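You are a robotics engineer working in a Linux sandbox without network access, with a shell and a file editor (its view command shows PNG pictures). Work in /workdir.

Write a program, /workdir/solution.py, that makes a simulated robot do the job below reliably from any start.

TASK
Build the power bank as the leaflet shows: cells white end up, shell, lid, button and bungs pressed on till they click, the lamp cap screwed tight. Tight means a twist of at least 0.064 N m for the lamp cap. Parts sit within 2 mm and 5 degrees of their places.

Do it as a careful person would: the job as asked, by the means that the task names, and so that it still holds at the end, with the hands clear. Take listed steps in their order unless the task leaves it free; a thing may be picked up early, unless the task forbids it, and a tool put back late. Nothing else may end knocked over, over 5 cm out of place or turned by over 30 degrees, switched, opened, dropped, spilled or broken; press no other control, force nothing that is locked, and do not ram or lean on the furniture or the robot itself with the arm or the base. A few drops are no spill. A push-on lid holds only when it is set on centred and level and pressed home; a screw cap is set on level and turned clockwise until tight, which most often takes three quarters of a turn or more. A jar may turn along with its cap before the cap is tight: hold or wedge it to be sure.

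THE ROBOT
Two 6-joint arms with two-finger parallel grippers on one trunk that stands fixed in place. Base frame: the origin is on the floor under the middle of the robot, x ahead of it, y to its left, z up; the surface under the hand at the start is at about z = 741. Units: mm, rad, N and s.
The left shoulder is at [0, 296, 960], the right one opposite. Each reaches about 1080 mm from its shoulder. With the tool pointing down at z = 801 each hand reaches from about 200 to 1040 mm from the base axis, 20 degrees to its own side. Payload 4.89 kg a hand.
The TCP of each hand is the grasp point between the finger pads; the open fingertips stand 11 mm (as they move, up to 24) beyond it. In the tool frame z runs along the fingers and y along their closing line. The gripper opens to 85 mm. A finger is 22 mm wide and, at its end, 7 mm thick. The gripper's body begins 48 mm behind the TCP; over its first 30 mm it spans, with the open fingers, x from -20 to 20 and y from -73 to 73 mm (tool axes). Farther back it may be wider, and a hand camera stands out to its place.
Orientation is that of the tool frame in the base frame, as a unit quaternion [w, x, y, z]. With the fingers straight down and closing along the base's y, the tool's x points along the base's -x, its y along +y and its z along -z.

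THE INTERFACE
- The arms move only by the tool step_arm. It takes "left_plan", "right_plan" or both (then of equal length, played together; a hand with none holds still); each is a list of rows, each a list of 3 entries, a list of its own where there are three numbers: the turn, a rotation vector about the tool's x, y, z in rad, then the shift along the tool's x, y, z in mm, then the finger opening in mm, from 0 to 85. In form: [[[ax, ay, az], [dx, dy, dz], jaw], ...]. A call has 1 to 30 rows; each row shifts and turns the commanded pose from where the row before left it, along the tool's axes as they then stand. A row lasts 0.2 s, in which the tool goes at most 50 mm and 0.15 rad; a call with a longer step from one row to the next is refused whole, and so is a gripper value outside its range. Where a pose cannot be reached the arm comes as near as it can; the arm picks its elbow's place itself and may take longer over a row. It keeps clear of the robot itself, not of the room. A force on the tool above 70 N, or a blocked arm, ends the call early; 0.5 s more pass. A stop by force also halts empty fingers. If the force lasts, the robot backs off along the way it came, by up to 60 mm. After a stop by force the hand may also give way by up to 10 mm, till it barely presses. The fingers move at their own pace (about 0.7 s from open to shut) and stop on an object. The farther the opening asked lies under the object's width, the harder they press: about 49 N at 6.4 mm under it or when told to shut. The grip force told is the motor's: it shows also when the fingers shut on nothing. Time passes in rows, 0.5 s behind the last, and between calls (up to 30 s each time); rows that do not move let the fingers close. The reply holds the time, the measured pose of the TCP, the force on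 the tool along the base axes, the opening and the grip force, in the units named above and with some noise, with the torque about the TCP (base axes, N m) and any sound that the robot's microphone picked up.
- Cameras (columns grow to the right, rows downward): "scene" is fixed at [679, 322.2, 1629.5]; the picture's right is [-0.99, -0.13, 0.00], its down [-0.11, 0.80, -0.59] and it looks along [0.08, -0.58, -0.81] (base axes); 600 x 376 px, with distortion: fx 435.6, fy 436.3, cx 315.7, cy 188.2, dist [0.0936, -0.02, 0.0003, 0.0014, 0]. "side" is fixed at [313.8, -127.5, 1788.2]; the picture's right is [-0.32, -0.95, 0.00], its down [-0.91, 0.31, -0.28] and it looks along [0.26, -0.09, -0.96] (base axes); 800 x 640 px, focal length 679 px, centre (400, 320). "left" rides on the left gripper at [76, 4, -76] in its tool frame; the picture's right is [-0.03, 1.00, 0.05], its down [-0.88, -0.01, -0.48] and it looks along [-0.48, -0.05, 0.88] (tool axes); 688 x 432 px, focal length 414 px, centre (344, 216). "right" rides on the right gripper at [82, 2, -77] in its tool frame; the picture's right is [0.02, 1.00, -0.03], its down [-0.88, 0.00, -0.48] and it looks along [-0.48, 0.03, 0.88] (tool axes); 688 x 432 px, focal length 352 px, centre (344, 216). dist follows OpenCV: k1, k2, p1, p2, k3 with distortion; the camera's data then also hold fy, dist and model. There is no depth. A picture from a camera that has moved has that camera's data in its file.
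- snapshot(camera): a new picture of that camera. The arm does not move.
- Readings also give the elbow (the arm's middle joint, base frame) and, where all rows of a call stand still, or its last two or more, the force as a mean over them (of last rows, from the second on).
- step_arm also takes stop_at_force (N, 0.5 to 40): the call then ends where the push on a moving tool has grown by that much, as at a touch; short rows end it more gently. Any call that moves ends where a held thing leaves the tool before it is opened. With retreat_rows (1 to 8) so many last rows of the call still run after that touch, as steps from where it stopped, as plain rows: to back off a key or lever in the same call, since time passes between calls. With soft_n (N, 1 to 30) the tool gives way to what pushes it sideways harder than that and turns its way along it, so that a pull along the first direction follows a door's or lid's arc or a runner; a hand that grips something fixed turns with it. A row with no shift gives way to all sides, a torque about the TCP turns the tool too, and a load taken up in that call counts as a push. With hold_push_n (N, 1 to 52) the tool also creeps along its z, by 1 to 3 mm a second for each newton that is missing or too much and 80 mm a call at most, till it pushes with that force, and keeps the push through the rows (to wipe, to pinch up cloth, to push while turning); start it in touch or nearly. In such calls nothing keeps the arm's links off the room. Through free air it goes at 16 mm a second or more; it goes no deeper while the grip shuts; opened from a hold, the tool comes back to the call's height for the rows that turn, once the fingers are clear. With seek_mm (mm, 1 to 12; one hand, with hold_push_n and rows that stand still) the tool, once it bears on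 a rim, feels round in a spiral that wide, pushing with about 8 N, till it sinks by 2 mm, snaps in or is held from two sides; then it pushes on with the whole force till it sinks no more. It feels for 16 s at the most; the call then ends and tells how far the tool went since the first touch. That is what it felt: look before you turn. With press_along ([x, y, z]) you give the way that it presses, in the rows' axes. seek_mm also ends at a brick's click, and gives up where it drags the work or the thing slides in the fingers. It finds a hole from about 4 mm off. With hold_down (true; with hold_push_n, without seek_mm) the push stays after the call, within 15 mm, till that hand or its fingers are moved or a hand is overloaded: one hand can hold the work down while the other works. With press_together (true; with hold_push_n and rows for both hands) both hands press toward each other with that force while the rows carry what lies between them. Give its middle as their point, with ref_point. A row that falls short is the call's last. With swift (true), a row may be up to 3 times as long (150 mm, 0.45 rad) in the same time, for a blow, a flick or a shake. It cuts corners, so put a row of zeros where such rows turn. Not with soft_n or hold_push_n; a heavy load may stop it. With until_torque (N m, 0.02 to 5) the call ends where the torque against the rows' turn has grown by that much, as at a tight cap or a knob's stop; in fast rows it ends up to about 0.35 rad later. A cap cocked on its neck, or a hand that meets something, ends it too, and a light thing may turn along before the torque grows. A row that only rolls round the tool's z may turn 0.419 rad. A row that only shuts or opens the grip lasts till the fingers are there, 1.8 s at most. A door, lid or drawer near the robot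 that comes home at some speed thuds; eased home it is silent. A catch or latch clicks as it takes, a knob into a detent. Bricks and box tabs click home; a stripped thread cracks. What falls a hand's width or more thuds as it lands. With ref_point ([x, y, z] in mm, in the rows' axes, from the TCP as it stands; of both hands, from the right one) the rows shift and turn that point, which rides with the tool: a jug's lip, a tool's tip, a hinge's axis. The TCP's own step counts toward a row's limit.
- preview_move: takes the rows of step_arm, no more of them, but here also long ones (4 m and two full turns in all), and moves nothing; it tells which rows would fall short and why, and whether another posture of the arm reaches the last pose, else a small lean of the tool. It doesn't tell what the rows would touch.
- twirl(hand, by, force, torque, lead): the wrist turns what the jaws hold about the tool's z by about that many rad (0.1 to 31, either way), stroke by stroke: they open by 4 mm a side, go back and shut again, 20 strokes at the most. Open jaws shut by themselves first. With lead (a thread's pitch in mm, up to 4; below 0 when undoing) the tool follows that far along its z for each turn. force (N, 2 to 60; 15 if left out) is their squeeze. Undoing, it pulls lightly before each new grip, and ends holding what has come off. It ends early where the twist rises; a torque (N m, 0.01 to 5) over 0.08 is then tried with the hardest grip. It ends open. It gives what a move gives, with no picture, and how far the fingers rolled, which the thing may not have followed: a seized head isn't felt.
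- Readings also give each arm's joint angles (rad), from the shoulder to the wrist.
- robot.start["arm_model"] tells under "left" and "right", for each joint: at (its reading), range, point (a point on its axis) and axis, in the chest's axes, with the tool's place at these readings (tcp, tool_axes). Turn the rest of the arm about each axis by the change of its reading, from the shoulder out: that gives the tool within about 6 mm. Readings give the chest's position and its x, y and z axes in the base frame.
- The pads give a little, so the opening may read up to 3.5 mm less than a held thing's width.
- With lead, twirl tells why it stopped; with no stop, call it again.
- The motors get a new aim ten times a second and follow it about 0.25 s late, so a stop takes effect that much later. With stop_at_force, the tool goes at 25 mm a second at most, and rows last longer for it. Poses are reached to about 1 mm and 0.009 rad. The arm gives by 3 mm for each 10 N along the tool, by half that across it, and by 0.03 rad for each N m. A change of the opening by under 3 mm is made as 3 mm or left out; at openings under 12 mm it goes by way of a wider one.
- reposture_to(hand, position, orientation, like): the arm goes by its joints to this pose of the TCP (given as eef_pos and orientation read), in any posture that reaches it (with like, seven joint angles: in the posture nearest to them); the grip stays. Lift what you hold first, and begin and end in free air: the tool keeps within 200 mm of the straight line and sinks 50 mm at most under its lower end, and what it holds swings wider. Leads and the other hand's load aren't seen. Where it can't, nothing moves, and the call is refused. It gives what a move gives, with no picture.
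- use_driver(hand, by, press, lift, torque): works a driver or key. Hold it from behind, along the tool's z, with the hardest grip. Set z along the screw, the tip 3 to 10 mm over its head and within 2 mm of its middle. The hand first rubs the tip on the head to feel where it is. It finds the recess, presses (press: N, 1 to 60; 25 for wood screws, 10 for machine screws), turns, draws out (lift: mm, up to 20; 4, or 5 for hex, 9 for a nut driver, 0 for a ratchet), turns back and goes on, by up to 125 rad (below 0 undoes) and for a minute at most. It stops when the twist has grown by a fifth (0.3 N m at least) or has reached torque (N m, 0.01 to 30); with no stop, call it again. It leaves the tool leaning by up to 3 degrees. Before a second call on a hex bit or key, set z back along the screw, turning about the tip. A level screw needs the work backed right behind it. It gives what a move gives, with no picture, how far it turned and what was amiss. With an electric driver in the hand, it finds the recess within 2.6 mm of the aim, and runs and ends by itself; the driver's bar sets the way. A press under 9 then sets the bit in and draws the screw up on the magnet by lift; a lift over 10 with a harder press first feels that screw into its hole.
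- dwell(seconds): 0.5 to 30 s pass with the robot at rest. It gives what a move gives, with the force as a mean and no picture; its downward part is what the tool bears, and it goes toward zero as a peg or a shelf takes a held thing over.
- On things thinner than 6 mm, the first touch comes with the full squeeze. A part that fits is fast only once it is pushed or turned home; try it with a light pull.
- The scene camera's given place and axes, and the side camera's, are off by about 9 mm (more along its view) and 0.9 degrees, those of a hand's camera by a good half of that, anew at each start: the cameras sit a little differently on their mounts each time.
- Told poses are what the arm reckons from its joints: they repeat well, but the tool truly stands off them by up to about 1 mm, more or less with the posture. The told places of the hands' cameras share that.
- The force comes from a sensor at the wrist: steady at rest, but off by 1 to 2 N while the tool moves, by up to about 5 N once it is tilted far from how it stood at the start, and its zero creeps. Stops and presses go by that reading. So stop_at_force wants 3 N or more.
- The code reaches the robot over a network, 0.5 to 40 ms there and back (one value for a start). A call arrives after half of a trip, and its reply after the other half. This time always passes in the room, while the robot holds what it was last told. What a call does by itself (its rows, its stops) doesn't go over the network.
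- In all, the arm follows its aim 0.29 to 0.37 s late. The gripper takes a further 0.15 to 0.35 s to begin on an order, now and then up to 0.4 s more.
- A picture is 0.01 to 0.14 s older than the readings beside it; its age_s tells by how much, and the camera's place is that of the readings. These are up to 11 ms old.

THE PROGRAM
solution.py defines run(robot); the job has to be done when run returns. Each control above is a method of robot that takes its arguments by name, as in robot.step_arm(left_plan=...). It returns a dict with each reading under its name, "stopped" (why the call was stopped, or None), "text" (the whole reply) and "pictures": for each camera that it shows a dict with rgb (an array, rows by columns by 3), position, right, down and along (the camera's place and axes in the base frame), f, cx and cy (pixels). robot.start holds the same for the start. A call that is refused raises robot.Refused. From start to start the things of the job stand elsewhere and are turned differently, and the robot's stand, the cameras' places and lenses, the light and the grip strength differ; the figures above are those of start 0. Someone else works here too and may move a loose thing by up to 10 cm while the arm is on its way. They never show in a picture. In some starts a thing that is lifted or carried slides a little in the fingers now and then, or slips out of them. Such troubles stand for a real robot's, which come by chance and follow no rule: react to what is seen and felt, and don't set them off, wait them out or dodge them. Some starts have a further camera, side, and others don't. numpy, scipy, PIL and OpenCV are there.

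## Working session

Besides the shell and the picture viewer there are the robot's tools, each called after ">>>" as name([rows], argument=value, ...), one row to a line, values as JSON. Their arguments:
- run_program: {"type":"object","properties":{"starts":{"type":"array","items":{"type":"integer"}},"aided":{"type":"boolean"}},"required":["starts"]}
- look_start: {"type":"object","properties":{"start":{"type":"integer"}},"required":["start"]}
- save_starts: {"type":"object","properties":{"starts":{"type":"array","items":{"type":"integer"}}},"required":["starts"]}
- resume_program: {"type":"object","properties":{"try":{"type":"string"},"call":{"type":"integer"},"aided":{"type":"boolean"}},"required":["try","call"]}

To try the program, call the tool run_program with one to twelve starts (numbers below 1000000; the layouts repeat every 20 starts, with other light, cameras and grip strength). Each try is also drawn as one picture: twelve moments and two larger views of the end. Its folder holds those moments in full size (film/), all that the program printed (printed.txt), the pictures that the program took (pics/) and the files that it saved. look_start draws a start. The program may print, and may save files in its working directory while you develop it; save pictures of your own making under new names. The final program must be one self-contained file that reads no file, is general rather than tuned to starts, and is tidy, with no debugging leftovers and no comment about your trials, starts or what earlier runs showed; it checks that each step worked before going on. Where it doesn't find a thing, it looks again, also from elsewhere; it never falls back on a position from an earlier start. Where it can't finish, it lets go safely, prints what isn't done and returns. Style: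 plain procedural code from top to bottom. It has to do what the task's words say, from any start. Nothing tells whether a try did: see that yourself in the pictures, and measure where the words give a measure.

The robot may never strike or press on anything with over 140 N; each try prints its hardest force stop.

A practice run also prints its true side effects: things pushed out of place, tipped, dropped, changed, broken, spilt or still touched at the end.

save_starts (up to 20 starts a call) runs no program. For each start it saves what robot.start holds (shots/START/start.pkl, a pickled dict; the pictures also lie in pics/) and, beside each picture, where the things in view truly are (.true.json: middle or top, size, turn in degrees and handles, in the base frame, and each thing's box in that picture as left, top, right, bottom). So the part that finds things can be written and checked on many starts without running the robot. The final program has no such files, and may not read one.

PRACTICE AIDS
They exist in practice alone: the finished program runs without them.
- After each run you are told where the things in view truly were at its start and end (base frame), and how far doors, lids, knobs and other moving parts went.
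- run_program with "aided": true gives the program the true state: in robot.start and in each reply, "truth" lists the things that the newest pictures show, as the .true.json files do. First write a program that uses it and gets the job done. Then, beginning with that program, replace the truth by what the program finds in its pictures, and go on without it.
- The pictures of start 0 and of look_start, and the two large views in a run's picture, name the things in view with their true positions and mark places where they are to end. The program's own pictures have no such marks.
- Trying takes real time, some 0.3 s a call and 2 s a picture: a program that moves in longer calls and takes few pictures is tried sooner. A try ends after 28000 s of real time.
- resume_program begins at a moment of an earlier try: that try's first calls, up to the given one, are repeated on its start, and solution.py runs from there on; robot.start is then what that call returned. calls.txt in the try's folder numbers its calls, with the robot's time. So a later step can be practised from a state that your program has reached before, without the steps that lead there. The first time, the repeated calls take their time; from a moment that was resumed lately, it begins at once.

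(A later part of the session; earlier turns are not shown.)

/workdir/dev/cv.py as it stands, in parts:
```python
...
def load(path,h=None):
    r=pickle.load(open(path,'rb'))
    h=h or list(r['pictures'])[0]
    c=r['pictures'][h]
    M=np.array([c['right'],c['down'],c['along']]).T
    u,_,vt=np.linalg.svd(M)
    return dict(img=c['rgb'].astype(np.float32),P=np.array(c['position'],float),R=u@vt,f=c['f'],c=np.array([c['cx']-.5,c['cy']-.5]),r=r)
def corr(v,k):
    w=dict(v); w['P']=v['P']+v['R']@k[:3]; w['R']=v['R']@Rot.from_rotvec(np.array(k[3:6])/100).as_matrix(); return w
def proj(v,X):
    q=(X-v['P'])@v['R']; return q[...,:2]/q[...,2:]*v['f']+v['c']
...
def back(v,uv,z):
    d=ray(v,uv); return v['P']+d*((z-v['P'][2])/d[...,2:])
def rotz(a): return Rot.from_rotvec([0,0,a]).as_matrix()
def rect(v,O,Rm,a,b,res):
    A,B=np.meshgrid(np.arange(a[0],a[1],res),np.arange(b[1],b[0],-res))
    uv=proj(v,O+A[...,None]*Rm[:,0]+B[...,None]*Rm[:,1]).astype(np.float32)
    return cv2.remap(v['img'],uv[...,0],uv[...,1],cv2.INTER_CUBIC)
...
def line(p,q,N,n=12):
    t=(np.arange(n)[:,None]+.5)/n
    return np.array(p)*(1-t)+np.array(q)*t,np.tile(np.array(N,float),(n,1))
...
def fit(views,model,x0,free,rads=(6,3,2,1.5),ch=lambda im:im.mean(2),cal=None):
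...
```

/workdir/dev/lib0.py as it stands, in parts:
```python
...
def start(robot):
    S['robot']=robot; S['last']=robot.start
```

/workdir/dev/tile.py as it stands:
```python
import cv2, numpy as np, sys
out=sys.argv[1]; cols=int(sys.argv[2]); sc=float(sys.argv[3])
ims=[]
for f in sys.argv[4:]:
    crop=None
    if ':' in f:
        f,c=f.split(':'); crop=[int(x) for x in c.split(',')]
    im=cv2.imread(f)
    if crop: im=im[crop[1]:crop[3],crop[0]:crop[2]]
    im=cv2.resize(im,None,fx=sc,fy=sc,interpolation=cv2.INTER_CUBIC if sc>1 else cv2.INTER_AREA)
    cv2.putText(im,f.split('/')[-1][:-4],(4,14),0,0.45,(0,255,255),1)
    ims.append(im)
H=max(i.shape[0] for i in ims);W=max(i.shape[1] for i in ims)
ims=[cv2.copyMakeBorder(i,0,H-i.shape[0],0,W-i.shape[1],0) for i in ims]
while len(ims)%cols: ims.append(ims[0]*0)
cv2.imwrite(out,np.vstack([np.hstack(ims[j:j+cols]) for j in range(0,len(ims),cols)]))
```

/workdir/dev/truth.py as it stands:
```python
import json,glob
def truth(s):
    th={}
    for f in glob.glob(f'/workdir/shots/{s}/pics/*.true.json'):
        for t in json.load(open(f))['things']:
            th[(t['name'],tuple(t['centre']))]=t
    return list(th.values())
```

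>>> run_program(starts=[0,1,2,3,4,5,6,7,8,9])

```text
start 0: the program ran to its end; ended at 10 s after 9 calls; force stops 0; side effects: none; picture: runs/007_start0/film.png
truly, at the start (base frame, mm): purple cell middle [566.0, 39.0, 771.0], turned -180.0 degrees; purple cell middle [801.0, 46.0, 771.0], turned -39.0 degrees; purple cell middle [592.0, -69.0, 775.0], turned 75.0 degrees; purple cell middle [772.0, -110.0, 771.0], turned 72.0 degrees; purple cell middle [585.0, -105.0, 775.0], turned 30.0 degrees; purple cell middle [623.0, -113.0, 775.0], turned -60.0 degrees; purple cell middle [677.0, -109.0, 771.0], turned 151.0 degrees; purple cell middle [713.0, -169.0, 771.0], turned 116.0 degrees; fibre divider middle [855.0, -117.0, 774.0], turned -82.0 degrees; charging board middle [860.0, -157.0, 779.0], turned -82.0 degrees; cell spacer middle [939.0, 24.0, 749.0], turned -150.0 degrees; contact plate middle [805.0, -255.0, 757.0], turned -111.0 degrees; case shell middle [773.0, -500.0, 767.0], turned -93.0 degrees; case lid middle [671.0, -510.0, 749.0], turned -80.0 degrees; lamp cap middle [674.0, -616.0, 748.0], turned -78.0 degrees; button cap middle [666.0, -659.0, 746.0], turned -118.0 degrees
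truly, at the end (base frame, mm): purple cell middle [566.0, 39.0, 771.0], turned -180.0 degrees; purple cell middle [801.0, 46.0, 771.0], turned -39.0 degrees; purple cell middle [592.0, -69.0, 775.0], turned 75.0 degrees; purple cell middle [772.0, -110.0, 771.0], turned 72.0 degrees; purple cell middle [585.0, -105.0, 775.0], turned 30.0 degrees; purple cell middle [623.0, -113.0, 775.0], turned -60.0 degrees; purple cell middle [677.0, -109.0, 771.0], turned 151.0 degrees; purple cell middle [713.0, -169.0, 771.0], turned 116.0 degrees; fibre divider middle [855.0, -117.0, 774.0], turned -82.0 degrees; charging board middle [860.0, -157.0, 779.0], turned -82.0 degrees; cell spacer middle [939.0, 24.0, 749.0], turned -150.0 degrees; contact plate middle [805.0, -255.0, 757.0], turned -111.0 degrees; case shell middle [773.0, -500.0, 767.0], turned -93.0 degrees; case lid middle [671.0, -510.0, 749.0], turned -80.0 degrees; lamp cap middle [674.0, -616.0, 748.0], turned -78.0 degrees; button cap middle [666.0, -659.0, 746.0], turned -118.0 degrees
left to [ 380  400 1200] err [-0.7 -0.7 -0.4] [ 0.002 -0.006 -0.002] None [-0.3, -0.2, -0.4] []
right to [ 380 -150 1230] err [-0.4 -0.6  0.3] [-0.008  0.     0.006] None [0.0, 0.0, -0.5] []
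right to [ 450 -150 1230] err [ 0.3  0.  -0.2] [ 0.006  0.005 -0.006] None [0.0, 0.2, -0.6] []
right to [ 450 -150 1230] err [-0.4  0.5  0.5] [ 0.003 -0.003  0.002] None [-0.8, -0.2, -0.9] []
right to [ 380 -150 1230] err [ 0.1 -0.4 -0.7] [-0.001 -0.004 -0.001] None [1.1, -0.1, -0.8] []

start 1: the program ran to its end; ended at 10 s after 9 calls; force stops 0; side effects: none; picture: runs/007_start1/film.png
truly, at the start (base frame, mm): purple cell middle [625.0, 54.0, 781.0], turned -103.0 degrees; purple cell middle [854.0, -33.0, 781.0], turned -28.0 degrees; purple cell middle [734.0, -17.0, 785.0], turned -18.0 degrees; purple cell middle [778.0, -27.0, 785.0], turned -121.0 degrees; purple cell middle [724.0, -59.0, 785.0], turned 6.0 degrees; purple cell middle [768.0, -69.0, 785.0], turned -63.0 degrees; purple cell middle [638.0, -154.0, 781.0], turned -92.0 degrees; purple cell middle [710.0, -167.0, 781.0], turned 79.0 degrees; fibre divider middle [892.0, -131.0, 784.0], turned -106.0 degrees; charging board middle [879.0, -176.0, 790.0], turned -106.0 degrees; cell spacer middle [942.0, -21.0, 754.0], turned 114.0 degrees; contact plate middle [842.0, -283.0, 762.0], turned -98.0 degrees; case shell middle [834.0, -431.0, 775.0], turned -88.0 degrees; case lid middle [747.0, -608.0, 755.0], turned 67.0 degrees; lamp cap middle [648.0, -389.0, 754.0], turned 43.0 degrees; button cap middle [503.0, -506.0, 751.0], turned -89.0 degrees
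truly, at the end (base frame, mm): purple cell middle [625.0, 54.0, 781.0], turned -103.0 degrees; purple cell middle [854.0, -33.0, 781.0], turned -28.0 degrees; purple cell middle [734.0, -17.0, 785.0], turned -18.0 degrees; purple cell middle [778.0, -27.0, 785.0], turned -121.0 degrees; purple cell middle [724.0, -59.0, 785.0], turned 6.0 degrees; purple cell middle [768.0, -69.0, 785.0], turned -63.0 degrees; purple cell middle [638.0, -154.0, 781.0], turned -92.0 degrees; purple cell middle [710.0, -167.0, 781.0], turned 79.0 degrees; fibre divider middle [892.0, -131.0, 784.0], turned -106.0 degrees; charging board middle [879.0, -176.0, 790.0], turned -106.0 degrees; cell spacer middle [942.0, -21.0, 754.0], turned 114.0 degrees; contact plate middle [842.0, -283.0, 762.0], turned -98.0 degrees; case shell middle [834.0, -431.0, 775.0], turned -88.0 degrees; case lid middle [747.0, -608.0, 755.0], turned 67.0 degrees; lamp cap middle [648.0, -389.0, 754.0], turned 43.0 degrees; button cap middle [503.0, -506.0, 751.0], turned -89.0 degrees
left to [ 380  400 1200] err [-0.7 -0.4  0.3] [ 0.    -0.004  0.   ] None [0.3, -0.2, -0.1] []
right to [ 380 -150 1230] err [-0.6 -1.  -0.7] [-0.004  0.    -0.002] None [0.5, -0.3, 0.2] []
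right to [ 450 -150 1230] err [0.5 0.1 0.5] [0.008 0.006 0.001] None [-0.3, -0.1, -0.1] []
right to [ 450 -150 1230] err [0.1 0.1 0.5] [-0.005 -0.008  0.001] None [0.2, -0.3, -0.3] []
right to [ 380 -150 1230] err [-0.9  0.2  0.3] [0.002 0.002 0.003] None [0.3, -0.4, 0.2] []

start 2: the program ran to its end; ended at 10 s after 9 calls; force stops 0; side effects: none; picture: runs/007_start2/film.png
truly, at the start (base frame, mm): purple cell middle [574.0, 100.0, 772.0], turned 142.0 degrees; purple cell middle [678.0, 183.0, 776.0], turned 118.0 degrees; purple cell middle [648.0, 135.0, 776.0], turned -17.0 degrees; purple cell middle [687.0, 146.0, 776.0], turned -154.0 degrees; purple cell middle [658.0, 97.0, 776.0], turned -135.0 degrees; purple cell middle [697.0, 108.0, 776.0], turned 89.0 degrees; purple cell middle [619.0, -92.0, 772.0], turned 101.0 degrees; purple cell middle [675.0, -190.0, 772.0], turned -136.0 degrees; fibre divider middle [787.0, 94.0, 774.0], turned -88.0 degrees; charging board middle [788.0, 51.0, 779.0], turned -88.0 degrees; cell spacer middle [576.0, -326.0, 748.0], turned -63.0 degrees; contact plate middle [868.0, -96.0, 754.0], turned -93.0 degrees; case shell middle [949.0, -378.0, 767.0], turned -8.0 degrees; case lid middle [530.0, -3.0, 748.0], turned -12.0 degrees; lamp cap middle [579.0, -109.0, 747.0], turned -122.0 degrees; button cap middle [679.0, -471.0, 745.0], turned 65.0 degrees
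truly, at the end (base frame, mm): purple cell middle [574.0, 100.0, 772.0], turned 142.0 degrees; purple cell middle [678.0, 183.0, 776.0], turned 118.0 degrees; purple cell middle [648.0, 135.0, 776.0], turned -17.0 degrees; purple cell middle [687.0, 146.0, 776.0], turned -154.0 degrees; purple cell middle [658.0, 97.0, 776.0], turned -135.0 degrees; purple cell middle [697.0, 108.0, 776.0], turned 89.0 degrees; purple cell middle [619.0, -92.0, 772.0], turned 101.0 degrees; purple cell middle [675.0, -190.0, 772.0], turned -136.0 degrees; fibre divider middle [787.0, 94.0, 774.0], turned -88.0 degrees; charging board middle [788.0, 51.0, 779.0], turned -88.0 degrees; cell spacer middle [576.0, -326.0, 748.0], turned -63.0 degrees; contact plate middle [868.0, -96.0, 754.0], turned -93.0 degrees; case shell middle [949.0, -378.0, 767.0], turned -8.0 degrees; case lid middle [530.0, -3.0, 748.0], turned -12.0 degrees; lamp cap middle [579.0, -109.0, 747.0], turned -122.0 degrees; button cap middle [679.0, -471.0, 745.0], turned 65.0 degrees
left to [ 380  400 1200] err [ 0.1  0.1 -0.7] [-0.002 -0.004  0.   ] None [-0.1, 0.2, -0.6] []
right to [ 380 -150 1230] err [ 0.1 -0.8 -0.5] [-0.002  0.002  0.002] None [0.4, -0.2, 0.1] []
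right to [ 450 -150 1230] err [0.1 0.  0.6] [ 0.001 -0.003 -0.001] None [-0.4, -0.1, 0.5] []
right to [ 450 -150 1230] err [-0.4 -0.1  0.5] [-0.     0.001  0.001] None [-0.9, 0.2, 0.0] []
right to [ 380 -150 1230] err [ 0.6  0.7 -0.5] [ 0.004  0.003 -0.001] None [-0.2, -0.4, 0.6] []

start 3: the program ran to its end; ended at 9 s after 9 calls; force stops 0; side effects: none; picture: runs/007_start3/film.png
truly, at the start (base frame, mm): purple cell middle [615.0, 6.0, 768.0], turned -133.0 degrees; purple cell middle [713.0, 159.0, 772.0], turned -131.0 degrees; purple cell middle [688.0, 109.0, 772.0], turned -10.0 degrees; purple cell middle [726.0, 123.0, 772.0], turned 142.0 degrees; purple cell middle [702.0, 73.0, 772.0], turned 138.0 degrees; purple cell middle [739.0, 87.0, 772.0], turned -111.0 degrees; purple cell middle [715.0, 38.0, 772.0], turned 68.0 degrees; purple cell middle [858.0, -101.0, 768.0], turned -61.0 degrees; fibre divider middle [858.0, 32.0, 770.0], turned -101.0 degrees; charging board middle [850.0, -9.0, 776.0], turned -101.0 degrees; cell spacer middle [912.0, -157.0, 755.0], turned 103.0 degrees; contact plate middle [875.0, 169.0, 742.0], turned 16.0 degrees; case shell middle [843.0, -465.0, 763.0], turned 84.0 degrees; case lid middle [609.0, -198.0, 745.0], turned -70.0 degrees; lamp cap middle [760.0, -399.0, 744.0], turned 153.0 degrees; button cap middle [864.0, -201.0, 742.0], turned -84.0 degrees
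truly, at the end (base frame, mm): purple cell middle [615.0, 6.0, 768.0], turned -133.0 degrees; purple cell middle [713.0, 159.0, 772.0], turned -131.0 degrees; purple cell middle [688.0, 109.0, 772.0], turned -10.0 degrees; purple cell middle [726.0, 123.0, 772.0], turned 142.0 degrees; purple cell middle [702.0, 73.0, 772.0], turned 138.0 degrees; purple cell middle [739.0, 87.0, 772.0], turned -111.0 degrees; purple cell middle [715.0, 38.0, 772.0], turned 68.0 degrees; purple cell middle [858.0, -101.0, 768.0], turned -61.0 degrees; fibre divider middle [858.0, 32.0, 770.0], turned -101.0 degrees; charging board middle [850.0, -9.0, 776.0], turned -101.0 degrees; cell spacer middle [912.0, -157.0, 755.0], turned 103.0 degrees; contact plate middle [875.0, 169.0, 742.0], turned 16.0 degrees; case shell middle [843.0, -465.0, 763.0], turned 84.0 degrees; case lid middle [609.0, -198.0, 745.0], turned -70.0 degrees; lamp cap middle [760.0, -399.0, 744.0], turned 153.0 degrees; button cap middle [864.0, -201.0, 742.0], turned -84.0 degrees
left to [ 380  400 1200] err [-0.1 -0.5 -0.3] [ 0.    -0.004 -0.002] None [-0.1, -0.4, -0.1] []
right to [ 380 -150 1230] err [-0.6 -0.5 -0.2] [-0.004  0.    -0.   ] None [0.3, 0.1, -0.4] []
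right to [ 450 -150 1230] err [0.1 1.  0.2] [ 0.008 -0.    -0.003] None [-0.9, 0.0, 0.2] []
right to [ 450 -150 1230] err [ 0.  -0.1  0.4] [-0.001  0.001  0.003] None [0.1, -0.1, -0.6] []
right to [ 380 -150 1230] err [ 0.6 -0.2 -0.1] [-0.004 -0.001  0.003] None [-0.2, -0.3, 0.0] []

start 4: the program ran to its end; ended at 10 s after 9 calls; force stops 0; side effects: none; picture: runs/007_start4/film.png
truly, at the start (base frame, mm): purple cell middle [702.0, 195.0, 765.0], turned 48.0 degrees; purple cell middle [816.0, 47.0, 765.0], turned 61.0 degrees; purple cell middle [553.0, 37.0, 769.0], turned 29.0 degrees; purple cell middle [748.0, 104.0, 765.0], turned -115.0 degrees; purple cell middle [543.0, -3.0, 769.0], turned 179.0 degrees; purple cell middle [584.0, -13.0, 769.0], turned -139.0 degrees; purple cell middle [585.0, -202.0, 765.0], turned 175.0 degrees; purple cell middle [748.0, -178.0, 765.0], turned -99.0 degrees; fibre divider middle [710.0, 27.0, 768.0], turned -90.0 degrees; charging board middle [710.0, -18.0, 773.0], turned -90.0 degrees; cell spacer middle [540.0, -275.0, 740.0], turned -4.0 degrees; contact plate middle [820.0, -119.0, 747.0], turned 80.0 degrees; case shell middle [800.0, -462.0, 773.0], turned -97.0 degrees; case lid middle [860.0, 145.0, 740.0], turned 17.0 degrees; lamp cap middle [632.0, -356.0, 740.0], turned -64.0 degrees; button cap middle [578.0, -551.0, 737.0], turned -121.0 degrees
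truly, at the end (base frame, mm): purple cell middle [702.0, 195.0, 765.0], turned 48.0 degrees; purple cell middle [816.0, 47.0, 765.0], turned 61.0 degrees; purple cell middle [553.0, 37.0, 769.0], turned 29.0 degrees; purple cell middle [748.0, 104.0, 765.0], turned -115.0 degrees; purple cell middle [543.0, -3.0, 769.0], turned 179.0 degrees; purple cell middle [584.0, -13.0, 769.0], turned -139.0 degrees; purple cell middle [585.0, -202.0, 765.0], turned 175.0 degrees; purple cell middle [748.0, -178.0, 765.0], turned -99.0 degrees; fibre divider middle [710.0, 27.0, 768.0], turned -90.0 degrees; charging board middle [710.0, -18.0, 773.0], turned -90.0 degrees; cell spacer middle [540.0, -275.0, 740.0], turned -4.0 degrees; contact plate middle [820.0, -119.0, 747.0], turned 80.0 degrees; case shell middle [800.0, -462.0, 773.0], turned -97.0 degrees; case lid middle [860.0, 145.0, 740.0], turned 17.0 degrees; lamp cap middle [632.0, -356.0, 740.0], turned -64.0 degrees; button cap middle [578.0, -551.0, 737.0], turned -121.0 degrees
left to [ 380  400 1200] err [-0.6 -0.1 -0.2] [0. 0. 0.] None [-0.4, 0.3, 0.3] []
right to [ 380 -150 1230] err [-0.6 -0.2 -0.3] [-0.002 -0.002 -0.002] None [0.4, -0.8, -0.4] []
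right to [ 450 -150 1230] err [0.7 0.6 0.5] [-0.001  0.004  0.005] None [-0.8, -0.4, -0.3] []
right to [ 450 -150 1230] err [ 0.4 -0.2  0.5] [ 0.    -0.001 -0.004] None [0.2, -0.3, -0.1] []
right to [ 380 -150 1230] err [-0.1  0.  -0.6] [ 0.003 -0.005 -0.001] None [0.1, -0.1, 0.3] []

start 5: the program ran to its end; ended at 10 s after 9 calls; force stops 0; side effects: none; picture: runs/007_start5/film.png
truly, at the start (base frame, mm): purple cell middle [714.0, 306.0, 762.0], turned -166.0 degrees; purple cell middle [688.0, 238.0, 765.0], turned -35.0 degrees; purple cell middle [557.0, 201.0, 762.0], turned -11.0 degrees; purple cell middle [684.0, 201.0, 765.0], turned 165.0 degrees; purple cell middle [642.0, 167.0, 765.0], turned 19.0 degrees; purple cell middle [681.0, 164.0, 765.0], turned 92.0 degrees; purple cell middle [638.0, 130.0, 765.0], turned -78.0 degrees; purple cell middle [616.0, 25.0, 762.0], turned 175.0 degrees; fibre divider middle [821.0, 196.0, 764.0], turned -109.0 degrees; charging board middle [808.0, 158.0, 769.0], turned -109.0 degrees; cell spacer middle [887.0, 381.0, 739.0], turned -166.0 degrees; contact plate middle [905.0, -2.0, 746.0], turned -92.0 degrees; case shell middle [938.0, -204.0, 757.0], turned 136.0 degrees; case lid middle [836.0, -290.0, 739.0], turned -84.0 degrees; lamp cap middle [702.0, -201.0, 738.0], turned -85.0 degrees; button cap middle [1014.0, -312.0, 736.0], turned -40.0 degrees
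truly, at the end (base frame, mm): purple cell middle [714.0, 306.0, 762.0], turned -166.0 degrees; purple cell middle [688.0, 238.0, 765.0], turned -35.0 degrees; purple cell middle [557.0, 201.0, 762.0], turned -11.0 degrees; purple cell middle [684.0, 201.0, 765.0], turned 165.0 degrees; purple cell middle [642.0, 167.0, 765.0], turned 19.0 degrees; purple cell middle [681.0, 164.0, 765.0], turned 92.0 degrees; purple cell middle [638.0, 130.0, 765.0], turned -78.0 degrees; purple cell middle [616.0, 25.0, 762.0], turned 175.0 degrees; fibre divider middle [821.0, 196.0, 764.0], turned -109.0 degrees; charging board middle [808.0, 158.0, 769.0], turned -109.0 degrees; cell spacer middle [887.0, 381.0, 739.0], turned -166.0 degrees; contact plate middle [905.0, -2.0, 746.0], turned -92.0 degrees; case shell middle [938.0, -204.0, 757.0], turned 136.0 degrees; case lid middle [836.0, -290.0, 739.0], turned -84.0 degrees; lamp cap middle [702.0, -201.0, 738.0], turned -85.0 degrees; button cap middle [1014.0, -312.0, 736.0], turned -40.0 degrees
left to [ 380  400 1200] err [ 0.4 -0.6  0.4] [ 0.002 -0.004 -0.002] None [-0.8, 0.1, 0.1] []
right to [ 380 -150 1230] err [-0.7 -0.4 -0.8] [-0.    -0.004  0.004] None [0.4, -0.8, -0.1] []
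right to [ 450 -150 1230] err [0.2 0.1 0.4] [ 0.001  0.002 -0.003] None [-0.2, -1.0, 0.0] []
right to [ 450 -150 1230] err [0.3 0.2 0. ] [-0.004  0.006  0.001] None [-0.2, -0.2, -0.3] []
right to [ 380 -150 1230] err [ 0.1 -0.1  0. ] [ 0.003 -0.004 -0.001] None [0.7, -0.3, -0.1] []

start 6: the program ran to its end; ended at 9 s after 9 calls; force stops 0; side effects: none; picture: runs/007_start6/film.png
truly, at the start (base frame, mm): purple cell middle [751.0, -100.0, 776.0], turned -141.0 degrees; purple cell middle [653.0, -47.0, 780.0], turned -66.0 degrees; purple cell middle [605.0, -75.0, 780.0], turned -50.0 degrees; purple cell middle [644.0, -85.0, 780.0], turned 102.0 degrees; purple cell middle [595.0, -112.0, 780.0], turned -2.0 degrees; purple cell middle [635.0, -122.0, 780.0], turned 59.0 degrees; purple cell middle [586.0, -150.0, 780.0], turned 61.0 degrees; purple cell middle [823.0, -224.0, 776.0], turned -80.0 degrees; fibre divider middle [804.0, -123.0, 779.0], turned -113.0 degrees; charging board middle [787.0, -162.0, 784.0], turned -113.0 degrees; cell spacer middle [770.0, 10.0, 753.0], turned 86.0 degrees; contact plate middle [856.0, -317.0, 759.0], turned -120.0 degrees; case shell middle [800.0, -548.0, 771.0], turned 143.0 degrees; case lid middle [541.0, -302.0, 753.0], turned 6.0 degrees; lamp cap middle [578.0, -395.0, 752.0], turned -77.0 degrees; button cap middle [660.0, -422.0, 750.0], turned -112.0 degrees
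truly, at the end (base frame, mm): purple cell middle [751.0, -100.0, 776.0], turned -141.0 degrees; purple cell middle [653.0, -47.0, 780.0], turned -66.0 degrees; purple cell middle [605.0, -75.0, 780.0], turned -50.0 degrees; purple cell middle [644.0, -85.0, 780.0], turned 102.0 degrees; purple cell middle [595.0, -112.0, 780.0], turned -2.0 degrees; purple cell middle [635.0, -122.0, 780.0], turned 59.0 degrees; purple cell middle [586.0, -150.0, 780.0], turned 61.0 degrees; purple cell middle [823.0, -224.0, 776.0], turned -80.0 degrees; fibre divider middle [804.0, -123.0, 779.0], turned -113.0 degrees; charging board middle [787.0, -162.0, 784.0], turned -113.0 degrees; cell spacer middle [770.0, 10.0, 753.0], turned 86.0 degrees; contact plate middle [856.0, -317.0, 759.0], turned -120.0 degrees; case shell middle [800.0, -548.0, 771.0], turned 143.0 degrees; case lid middle [541.0, -302.0, 753.0], turned 6.0 degrees; lamp cap middle [578.0, -395.0, 752.0], turned -77.0 degrees; button cap middle [660.0, -422.0, 750.0], turned -112.0 degrees
left to [ 380  400 1200] err [-0.6 -0.9  0.7] [-0.006 -0.002  0.   ] None [0.1, -0.4, -0.3] []
right to [ 380 -150 1230] err [-0.5  0.  -0.1] [-0.004  0.     0.002] None [0.1, 0.2, 0.0] []
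right to [ 450 -150 1230] err [ 0.4 -0.5  0. ] [ 0.007  0.002 -0.001] None [-0.5, -0.2, 0.0] []
right to [ 450 -150 1230] err [ 0.4 -0.1  0.3] [-0.004 -0.002 -0.005] None [-0.9, -0.7, -0.2] []
right to [ 380 -150 1230] err [ 0.4 -0.2 -0.1] [ 0.003 -0.004  0.007] None [0.3, -0.3, -0.2] []

start 7: the program ran to its end; ended at 10 s after 9 calls; force stops 0; side effects: none; picture: runs/007_start7/film.png
truly, at the start (base frame, mm): purple cell middle [646.0, -33.0, 769.0], turned -105.0 degrees; purple cell middle [632.0, -104.0, 773.0], turned 138.0 degrees; purple cell middle [587.0, -132.0, 773.0], turned -158.0 degrees; purple cell middle [624.0, -141.0, 773.0], turned 52.0 degrees; purple cell middle [579.0, -168.0, 773.0], turned -146.0 degrees; purple cell middle [617.0, -177.0, 773.0], turned 5.0 degrees; purple cell middle [571.0, -205.0, 773.0], turned 114.0 degrees; purple cell middle [519.0, -297.0, 769.0], turned 156.0 degrees; fibre divider middle [708.0, -198.0, 772.0], turned -100.0 degrees; charging board middle [701.0, -238.0, 777.0], turned -100.0 degrees; cell spacer middle [436.0, -190.0, 747.0], turned -80.0 degrees; contact plate middle [714.0, -420.0, 754.0], turned -99.0 degrees; case shell middle [610.0, -655.0, 776.0], turned -97.0 degrees; case lid middle [381.0, -343.0, 747.0], turned -153.0 degrees; lamp cap middle [613.0, -526.0, 746.0], turned -144.0 degrees; button cap middle [696.0, -421.0, 744.0], turned -121.0 degrees
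truly, at the end (base frame, mm): purple cell middle [646.0, -33.0, 769.0], turned -105.0 degrees; purple cell middle [632.0, -104.0, 773.0], turned 138.0 degrees; purple cell middle [587.0, -132.0, 773.0], turned -158.0 degrees; purple cell middle [624.0, -141.0, 773.0], turned 52.0 degrees; purple cell middle [579.0, -168.0, 773.0], turned -146.0 degrees; purple cell middle [617.0, -177.0, 773.0], turned 5.0 degrees; purple cell middle [571.0, -205.0, 773.0], turned 114.0 degrees; purple cell middle [519.0, -297.0, 769.0], turned 156.0 degrees; fibre divider middle [708.0, -198.0, 772.0], turned -100.0 degrees; charging board middle [701.0, -238.0, 777.0], turned -100.0 degrees; cell spacer middle [436.0, -190.0, 747.0], turned -80.0 degrees; contact plate middle [714.0, -420.0, 754.0], turned -99.0 degrees; case shell middle [610.0, -655.0, 776.0], turned -97.0 degrees; case lid middle [381.0, -343.0, 747.0], turned -153.0 degrees; lamp cap middle [613.0, -526.0, 746.0], turned -144.0 degrees; button cap middle [696.0, -421.0, 744.0], turned -121.0 degrees
left to [ 380  400 1200] err [-0.7 -0.8 -0.9] [-0.002 -0.004  0.   ] None [0.1, -0.8, 0.6] []
right to [ 380 -150 1230] err [-0.8  0.5  0.1] [-0.002 -0.002  0.002] None [-0.2, 0.6, 0.6] []
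right to [ 450 -150 1230] err [ 0.6 -0.2 -0.2] [ 0.001  0.004 -0.001] None [-1.3, 0.3, 0.0] []
right to [ 450 -150 1230] err [-0.2 -0.7  0.1] [ 0.004  0.001 -0.002] None [-0.3, 0.2, -1.1] []
right to [ 380 -150 1230] err [0.  0.6 0.1] [-0.    -0.008  0.005] None [-0.5, 0.5, -0.3] []

start 8: the program ran to its end; ended at 9 s after 9 calls; force stops 0; side effects: none; picture: runs/007_start8/film.png
truly, at the start (base frame, mm): purple cell middle [492.0, 132.0, 769.0], turned -62.0 degrees; purple cell middle [727.0, 173.0, 773.0], turned -170.0 degrees; purple cell middle [687.0, 136.0, 773.0], turned 14.0 degrees; purple cell middle [727.0, 136.0, 773.0], turned -81.0 degrees; purple cell middle [687.0, 99.0, 773.0], turned -151.0 degrees; purple cell middle [726.0, 98.0, 773.0], turned 125.0 degrees; purple cell middle [668.0, -6.0, 769.0], turned -156.0 degrees; purple cell middle [671.0, -143.0, 769.0], turned -123.0 degrees; fibre divider middle [850.0, 47.0, 772.0], turned -113.0 degrees; charging board middle [834.0, 9.0, 777.0], turned -113.0 degrees; cell spacer middle [846.0, -138.0, 756.0], turned 95.0 degrees; contact plate middle [831.0, 161.0, 744.0], turned 166.0 degrees; case shell middle [938.0, -462.0, 765.0], turned 121.0 degrees; case lid middle [769.0, -329.0, 747.0], turned -171.0 degrees; lamp cap middle [655.0, -320.0, 746.0], turned 13.0 degrees; button cap middle [597.0, -186.0, 744.0], turned -101.0 degrees
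truly, at the end (base frame, mm): purple cell middle [492.0, 132.0, 769.0], turned -62.0 degrees; purple cell middle [727.0, 173.0, 773.0], turned -170.0 degrees; purple cell middle [687.0, 136.0, 773.0], turned 14.0 degrees; purple cell middle [727.0, 136.0, 773.0], turned -81.0 degrees; purple cell middle [687.0, 99.0, 773.0], turned -151.0 degrees; purple cell middle [726.0, 98.0, 773.0], turned 125.0 degrees; purple cell middle [668.0, -6.0, 769.0], turned -156.0 degrees; purple cell middle [671.0, -143.0, 769.0], turned -123.0 degrees; fibre divider middle [850.0, 47.0, 772.0], turned -113.0 degrees; charging board middle [834.0, 9.0, 777.0], turned -113.0 degrees; cell spacer middle [846.0, -138.0, 756.0], turned 95.0 degrees; contact plate middle [831.0, 161.0, 744.0], turned 166.0 degrees; case shell middle [938.0, -462.0, 765.0], turned 121.0 degrees; case lid middle [769.0, -329.0, 747.0], turned -171.0 degrees; lamp cap middle [655.0, -320.0, 746.0], turned 13.0 degrees; button cap middle [597.0, -186.0, 744.0], turned -101.0 degrees
left to [ 380  400 1200] err [-0.2 -0.1  0.5] [-0.002 -0.004  0.   ] None [0.1, 0.0, -0.5] []
right to [ 380 -150 1230] err [-0.6  0.2  0.6] [0.    0.002 0.002] None [-0.6, -0.3, -0.4] []
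right to [ 450 -150 1230] err [ 1.2 -0.4 -0.4] [-0.002  0.001 -0.003] None [-0.3, 0.5, 0.0] []
right to [ 450 -150 1230] err [-0.7  0.1  0.9] [ 0.005 -0.005  0.   ] None [-0.2, 0.1, 0.2] []
right to [ 380 -150 1230] err [-0.1 -0.4 -0.2] [0.001 0.004 0.001] None [0.4, 0.1, 0.0] []

start 9: the program ran to its end; ended at 10 s after 9 calls; force stops 0; side effects: none; picture: runs/007_start9/film.png
truly, at the start (base frame, mm): purple cell middle [526.0, 117.0, 779.0], turned -6.0 degrees; purple cell middle [672.0, -8.0, 779.0], turned -26.0 degrees; purple cell middle [521.0, 3.0, 783.0], turned 7.0 degrees; purple cell middle [559.0, 20.0, 783.0], turned 172.0 degrees; purple cell middle [537.0, -33.0, 783.0], turned 117.0 degrees; purple cell middle [575.0, -17.0, 783.0], turned -79.0 degrees; purple cell middle [496.0, -246.0, 779.0], turned 127.0 degrees; purple cell middle [562.0, -148.0, 779.0], turned -15.0 degrees; fibre divider middle [774.0, -43.0, 781.0], turned -71.0 degrees; charging board middle [789.0, -84.0, 787.0], turned -71.0 degrees; cell spacer middle [760.0, -344.0, 765.0], turned 92.0 degrees; contact plate middle [752.0, 61.0, 752.0], turned -114.0 degrees; case shell middle [757.0, -501.0, 786.0], turned -101.0 degrees; case lid middle [558.0, -408.0, 755.0], turned -39.0 degrees; lamp cap middle [845.0, -569.0, 754.0], turned 161.0 degrees; button cap middle [561.0, -255.0, 751.0], turned 115.0 degrees
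truly, at the end (base frame, mm): purple cell middle [526.0, 117.0, 779.0], turned -6.0 degrees; purple cell middle [672.0, -8.0, 779.0], turned -26.0 degrees; purple cell middle [521.0, 3.0, 783.0], turned 7.0 degrees; purple cell middle [559.0, 20.0, 783.0], turned 172.0 degrees; purple cell middle [537.0, -33.0, 783.0], turned 117.0 degrees; purple cell middle [575.0, -17.0, 783.0], turned -79.0 degrees; purple cell middle [496.0, -246.0, 779.0], turned 127.0 degrees; purple cell middle [562.0, -148.0, 779.0], turned -15.0 degrees; fibre divider middle [774.0, -43.0, 781.0], turned -71.0 degrees; charging board middle [789.0, -84.0, 787.0], turned -71.0 degrees; cell spacer middle [760.0, -344.0, 765.0], turned 92.0 degrees; contact plate middle [752.0, 61.0, 752.0], turned -114.0 degrees; case shell middle [757.0, -501.0, 786.0], turned -101.0 degrees; case lid middle [558.0, -408.0, 755.0], turned -39.0 degrees; lamp cap middle [845.0, -569.0, 754.0], turned 161.0 degrees; button cap middle [561.0, -255.0, 751.0], turned 115.0 degrees
left to [ 380  400 1200] err [-0.1  0.  -1.1] [-0.002 -0.004 -0.002] None [-0.2, -0.2, -0.4] []
right to [ 380 -150 1230] err [-0.6 -0.1 -0.5] [-0.006  0.    -0.002] None [0.2, 0.1, -0.5] []
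right to [ 450 -150 1230] err [0.5 0.3 0.5] [ 0.007  0.002 -0.003] None [-0.3, 0.4, 0.2] []
right to [ 450 -150 1230] err [ 0.3 -0.2  0. ] [-0.001 -0.     0.005] None [0.3, 0.2, 0.2] []
right to [ 380 -150 1230] err [-0.9  0.  -0.1] [ 0.002 -0.002  0.001] None [-0.1, -0.1, 0.3] []
```

```bash
cd /workdir
cd runs; python3 ../dev/tile.py /workdir/dev/v.png 2 0.85 007_start0/o0.png 007_start0/o1.png 007_start3/o0.png 007_start3/o1.png 007_start5/o0.png 007_start5/o1.png
```

```text
(no output)
```

View /workdir/dev/v.png

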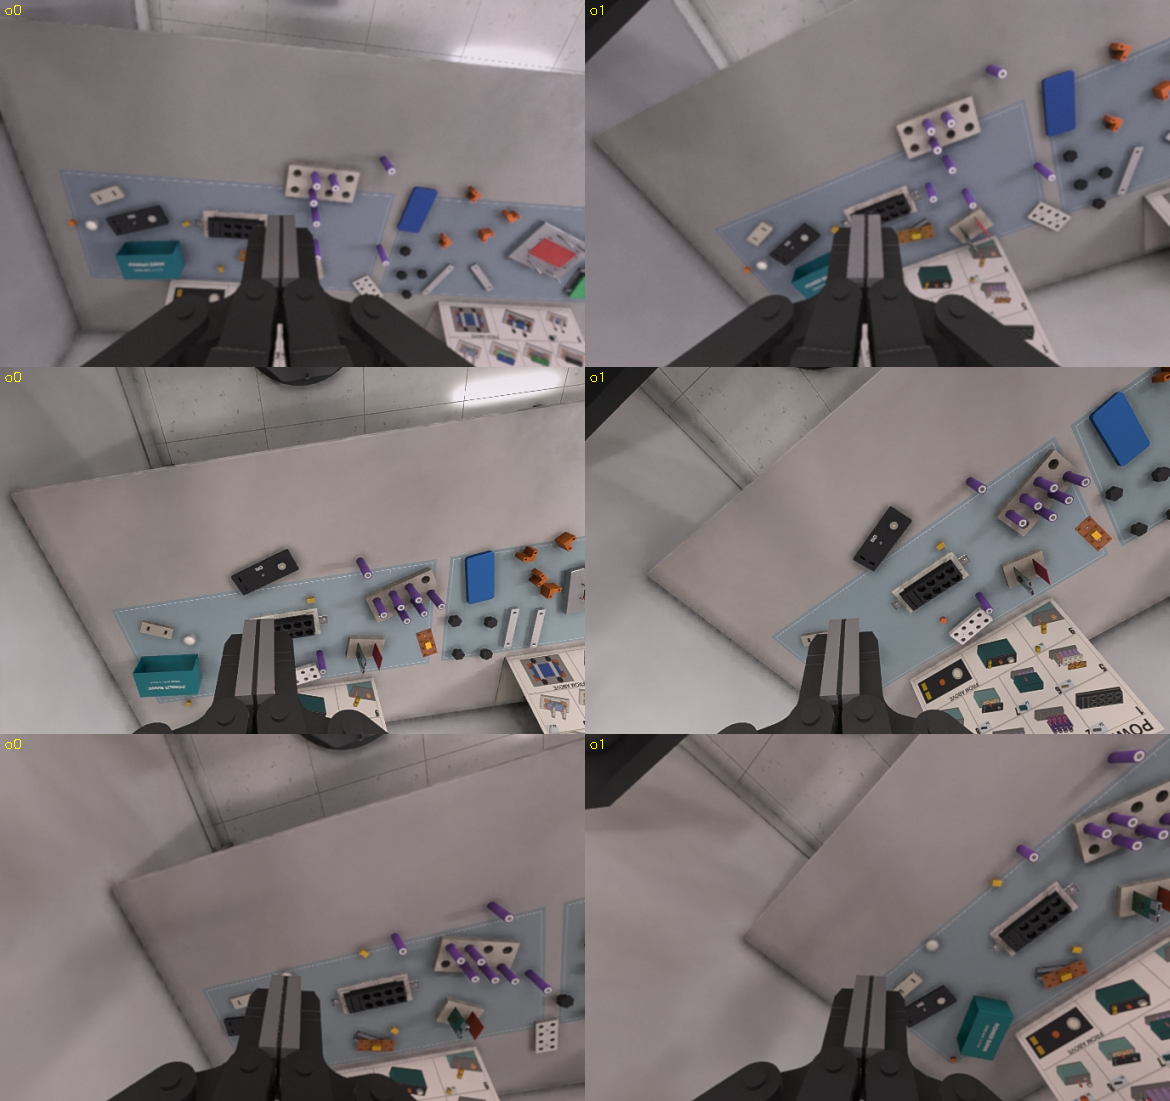

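```bash
cd /workdir/dev; cat > m2.py <<'E'
from cv import *
from truth import truth
import json
out=[];info={}
B=np.array([[0,1,0],[-1,0,0],[0,0,1.]])
for s in range(20):
    v=load(f'/workdir/shots/{s}/start.pkl','side'); T=truth(s)
    sh=[t for t in T if t['name']=='case shell'][0]; z=sh['foot_top_z'][0]
    tt=[t for t in json.load(open(f'/workdir/shots/{s}/pics/000_side.true.json'))['things'] if 'box' in t]
    X=np.array([t['centre'] for t in tt]); uv=np.array([[(t['box'][0]+t['box'][2])/2-.5,(t['box'][1]+t['box'][3])/2-.5] for t in tt])
    o=least_squares(lambda k:np.r_[(proj(corr(v,k),X)-uv).ravel(),k[:3]/8,k[3:]/1],np.zeros(6),loss='cauchy')
    v=corr(v,o.x)
    def ridge(a):
        Rm=rotz(np.radians(a))@B
        im=rect(v,np.array([0,0,z]),Rm,(-600,1100),(300,1200),2.)
        g=cv2.GaussianBlur(np.clip(im,0,255).mean(2),(0,0),.7); br=cv2.GaussianBlur((im[...,2]-im[...,0]*.7-im[...,1]*.3),(0,0),2)
        return np.clip(g-cv2.medianBlur(g.astype(np.uint8),9),-2,8),br,Rm
    best=max((np.sort(ridge(a)[0][:,100:700].sum(1))[-2:].sum(),a) for a in np.arange(-22,22,.5))
    a=max((np.sort(ridge(a)[0][:,100:700].sum(1))[-2:].sum(),a) for a in best[1]+np.arange(-.5,.6,.125))[1]
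    r,br,Rm=ridge(a); pr=r[:,200:650].sum(1)
    sc,bot,top=max((pr[i]+pr[j],i,j) for i in range(450) for j in range(max(0,i-170),i-100) )
    pc=r[top:bot].sum(0); sc,right,left=max((pc[i]+pc[j],i,j) for i in range(450,750) for j in range(max(0,i-420),i-320))
    print(s,'L',sh['size'][0],'yaw',a,'front',1200-2*bot,'depth',2*(bot-top),'right',-600+2*right,'len',2*(right-left))
    O=np.array([0,0,z])+Rm@[-600+2*right,1200-2*bot,0]
    info[s]=(a,O)
    im=rect(v,O,Rm,(-750,250),(-50,600),3.125)
    im=np.clip(im,0,255).astype(np.uint8)[:,:,::-1].copy()
    for k in range(-700,251,100): cv2.line(im,(int((k+750)/3.125),0),(int((k+750)/3.125),6),(0,0,255))
    for k in (100,): cv2.line(im,(int((k+750)/3.125),0),(int((k+750)/3.125),320),(0,0,255))
    for k in (300,500): cv2.line(im,(0,int((600-k)/3.125)),(384,int((600-k)/3.125)),(0,0,255))
    cv2.putText(im,str(s),(5,30),0,.7,(0,255,255),2); out.append(im)
pickle.dump(info,open('mats.pkl','wb'))
cv2.imwrite('v.png',np.vstack([np.hstack(out[i:i+4]) for i in range(0,20,4)]))
E
rm v.png; python3 m2.py
```

```text
0 L 130.0 yaw -9.25 front 638 depth 294 right 536 len 706
1 L 153.0 yaw -9.625 front 684 depth 304 right 518 len 704
2 L 138.0 yaw 9.875 front 606 depth 294 right 606 len 720
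3 L 135.0 yaw 1.625 front 648 depth 292 right 556 len 746
4 L 144.0 yaw -1.875 front 584 depth 292 right 516 len 748
5 L 132.0 yaw 13.75 front 626 depth 294 right 552 len 748
6 L 136.0 yaw -11.75 front 662 depth 294 right 528 len 748
7 L 130.0 yaw -7.125 front 534 depth 296 right 668 len 706
8 L 132.0 yaw 0.875 front 368 depth 280 right 456 len 692
9 L 140.0 yaw -3.25 front 862 depth 240 right 328 len 770
10 L 144.0 yaw -4.875 front 628 depth 292 right 526 len 746
11 L 147.0 yaw 7.5 front 688 depth 292 right 528 len 748
12 L 134.0 yaw 11.5 front 586 depth 292 right 512 len 700
13 L 152.0 yaw 13.25 front 650 depth 294 right 544 len 702
14 L 139.0 yaw -11.375 front 600 depth 292 right 576 len 822
15 L 144.0 yaw 12.0 front 632 depth 292 right 540 len 704
16 L 140.0 yaw 9.0 front 640 depth 292 right 546 len 704
17 L 131.0 yaw -9.5 front 564 depth 304 right 514 len 754
18 L 144.0 yaw -10.625 front 658 depth 304 right 492 len 704
19 L 147.0 yaw -13.0 front 638 depth 294 right 496 len 670
```

View /workdir/dev/v.png

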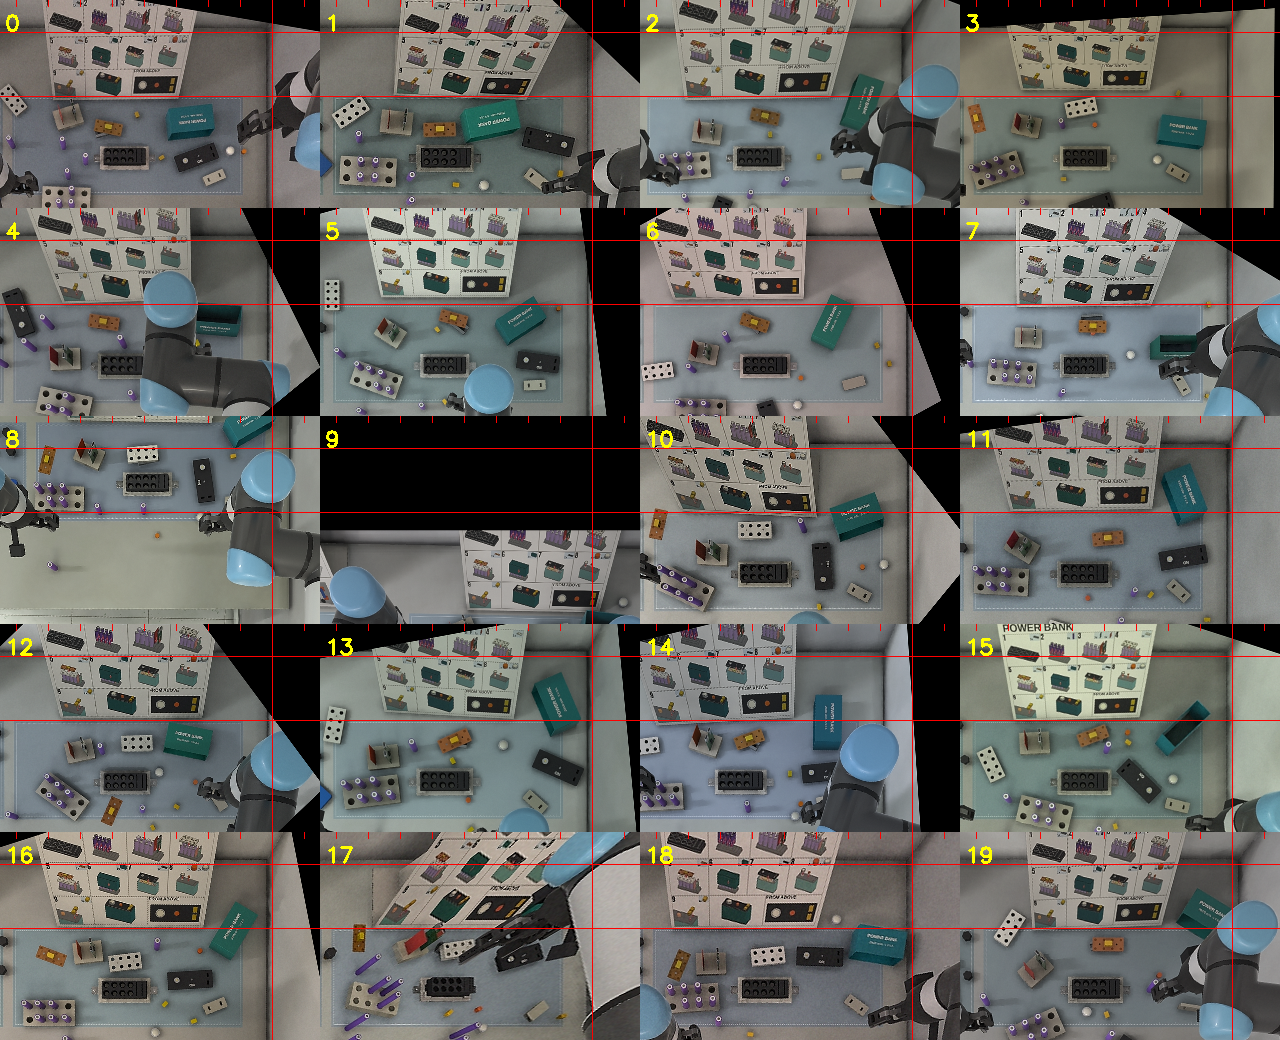

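```bash
cd /workdir/dev
cat > m3.py <<'E'
from cv import *
from truth import truth
import collections
D=collections.defaultdict(list)
for s in range(20):
    T=truth(s); sh=[t for t in T if t['name']=='case shell'][0]; k=sum(sh['size'])/(141+55+80); z=sh['foot_top_z'][0]
    for t in T: D[t['name']].append(np.array(t['size'])/k)
    print(s,round(k,3),[t['foot_top_z'][0]-z for t in T if t['name'] in('cell spacer','contact plate','charging board')],end=' | ')
print()
for n in D: print(n,np.mean(D[n],0).round(2))
x=pickle.load(open('cal1.pkl','rb')); cal=[x['k%d'%i] for i in range(6)]
L=lambda n:corr(load('/workdir/runs/005_start1/%s.pkl'%n),cal)
S=1.085; ims=[]
def show(n,O,yaw,a,b,res):
    im=rect(L(n),np.array(O,float),rotz(np.radians(yaw))*S,(-a,a),(-b,b),res)
    im=(np.clip(im/255,0,1)**.7*255).astype(np.uint8)[:,:,::-1].copy()
    for u in range(-a//10*10,a+1,10): cv2.line(im,(int((u+a)/res),0),(int((u+a)/res),12 if u else 30),(0,0,255))
    for u in range(-b//10*10,b+1,10): cv2.line(im,(0,int((u+b)/res)),(12 if u else 30,int((u+b)/res)),(0,0,255))
    ims.append(im)
show('lid1',[747,-608,755],67,75,35,.2)
show('pl0',[842,-283,758.5],-98,75,35,.2)
show('bo0',[879,-176,829],-16,75,35,.2)
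show('b0',[667,-301,762],60,75,35,.2)
cv2.imwrite('v.png',np.vstack([np.hstack(ims[:2]),np.hstack(ims[2:])]))
# bung head by a box fit
V=[L(n) for n in ('b0','b1','b2','b4')]
def yel(im): return (im[...,0]+im[...,1])/2-im[...,2]
def box(x,v,j):
    R=rotz(np.radians(x['yaw'])); C=np.array([[i*x['a'],k*x['b'],z] for i in(-.5,.5) for k in (-.5,.5) for z in (x['z0'],x['z1'])])@R.T+[x['x'],x['y'],0]
    if j not in H: H[j]=cv2.convexHull(proj(v,C).astype(np.float32),returnPoints=False).ravel()
    h=H[j]; t=np.linspace(.25,.75,8)[:,None]
    X=np.vstack([C[p]*(1-t)+C[q]*t for p,q in zip(h,np.roll(h,1))]); T=np.vstack([np.tile(C[q]-C[p],(8,1))/10 for p,q in zip(h,np.roll(h,1))])
    return X,T,(X-C.mean(0))/10,-np.ones(len(X)),np.ones(len(X),bool)
p=back(V[0],[341,209],762); print(p)
x=dict(x=p[0],y=p[1],z0=752,z1=762,yaw=71,a=18,b=12)
for i in range(2):
    H={}; x=fit(V,box,x,list(x),rads=(10,6,3),ch=yel,cal=np.zeros(6))
E
python3 m3.py
```

```text
0 0.924 [4.0, 0.0, 11.0] | 1 1.087 [4.0, 0.0, 10.0] | 2 0.978 [4.0, 0.0, 9.0] | 3 0.96 [4.0, 11.0, 0.0] | 4 1.022 [4.0, 0.0, 10.0] | 5 0.935 [4.0, 0.0, 10.0] | 6 0.964 [4.0, 0.0, 9.0] | 7 0.924 [4.0, 0.0, 10.0] | 8 0.938 [4.0, 10.0, 0.0] | 9 0.996 [4.0, 11.0, 1.0] | 10 1.022 [4.0, 11.0, 0.0] | 11 1.04 [4.0, 0.0, 10.0] | 12 0.949 [4.0, 10.0, 0.0] | 13 1.076 [4.0, 0.0, 11.0] | 14 0.986 [4.0, 0.0, 10.0] | 15 1.022 [4.0, 0.0, 10.0] | 16 0.989 [4.0, 11.0, 0.0] | 17 0.928 [3.0, 10.0, 0.0] | 18 1.022 [4.0, 11.0, 0.0] | 19 1.043 [4.0, 0.0, 10.0] | 
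purple cell [18.38 18.38 64.89]
fibre divider [ 1.81 41.96 61.96]
charging board [ 7.92 41.96 73.02]
cell spacer [99.93 49.03 15.96]
contact plate [92.05 39.94 10.15]
case shell [140.98  54.94  80.08]
case lid [140.98  54.94  16.97]
lamp cap [28.08 28.08 15.25]
button cap [14.95 14.95  9.95]
[ 665.46293068 -303.89806583  762.        ]
x=664.243(0.02) y=-303.799(0.02) z0=750.098(0.06) z1=759.250(0.04) yaw=73.720(0.16) a=18.856(0.04) b=12.329(0.03)
  med [(48, 0.56), (43, 0.93), (48, 0.36), (48, 0.25)]
x=664.247(0.02) y=-303.806(0.02) z0=750.116(0.06) z1=759.244(0.04) yaw=73.717(0.16) a=18.852(0.03) b=12.322(0.03)
  med [(48, 0.56), (44, 0.91), (48, 0.37), (48, 0.27)]
```

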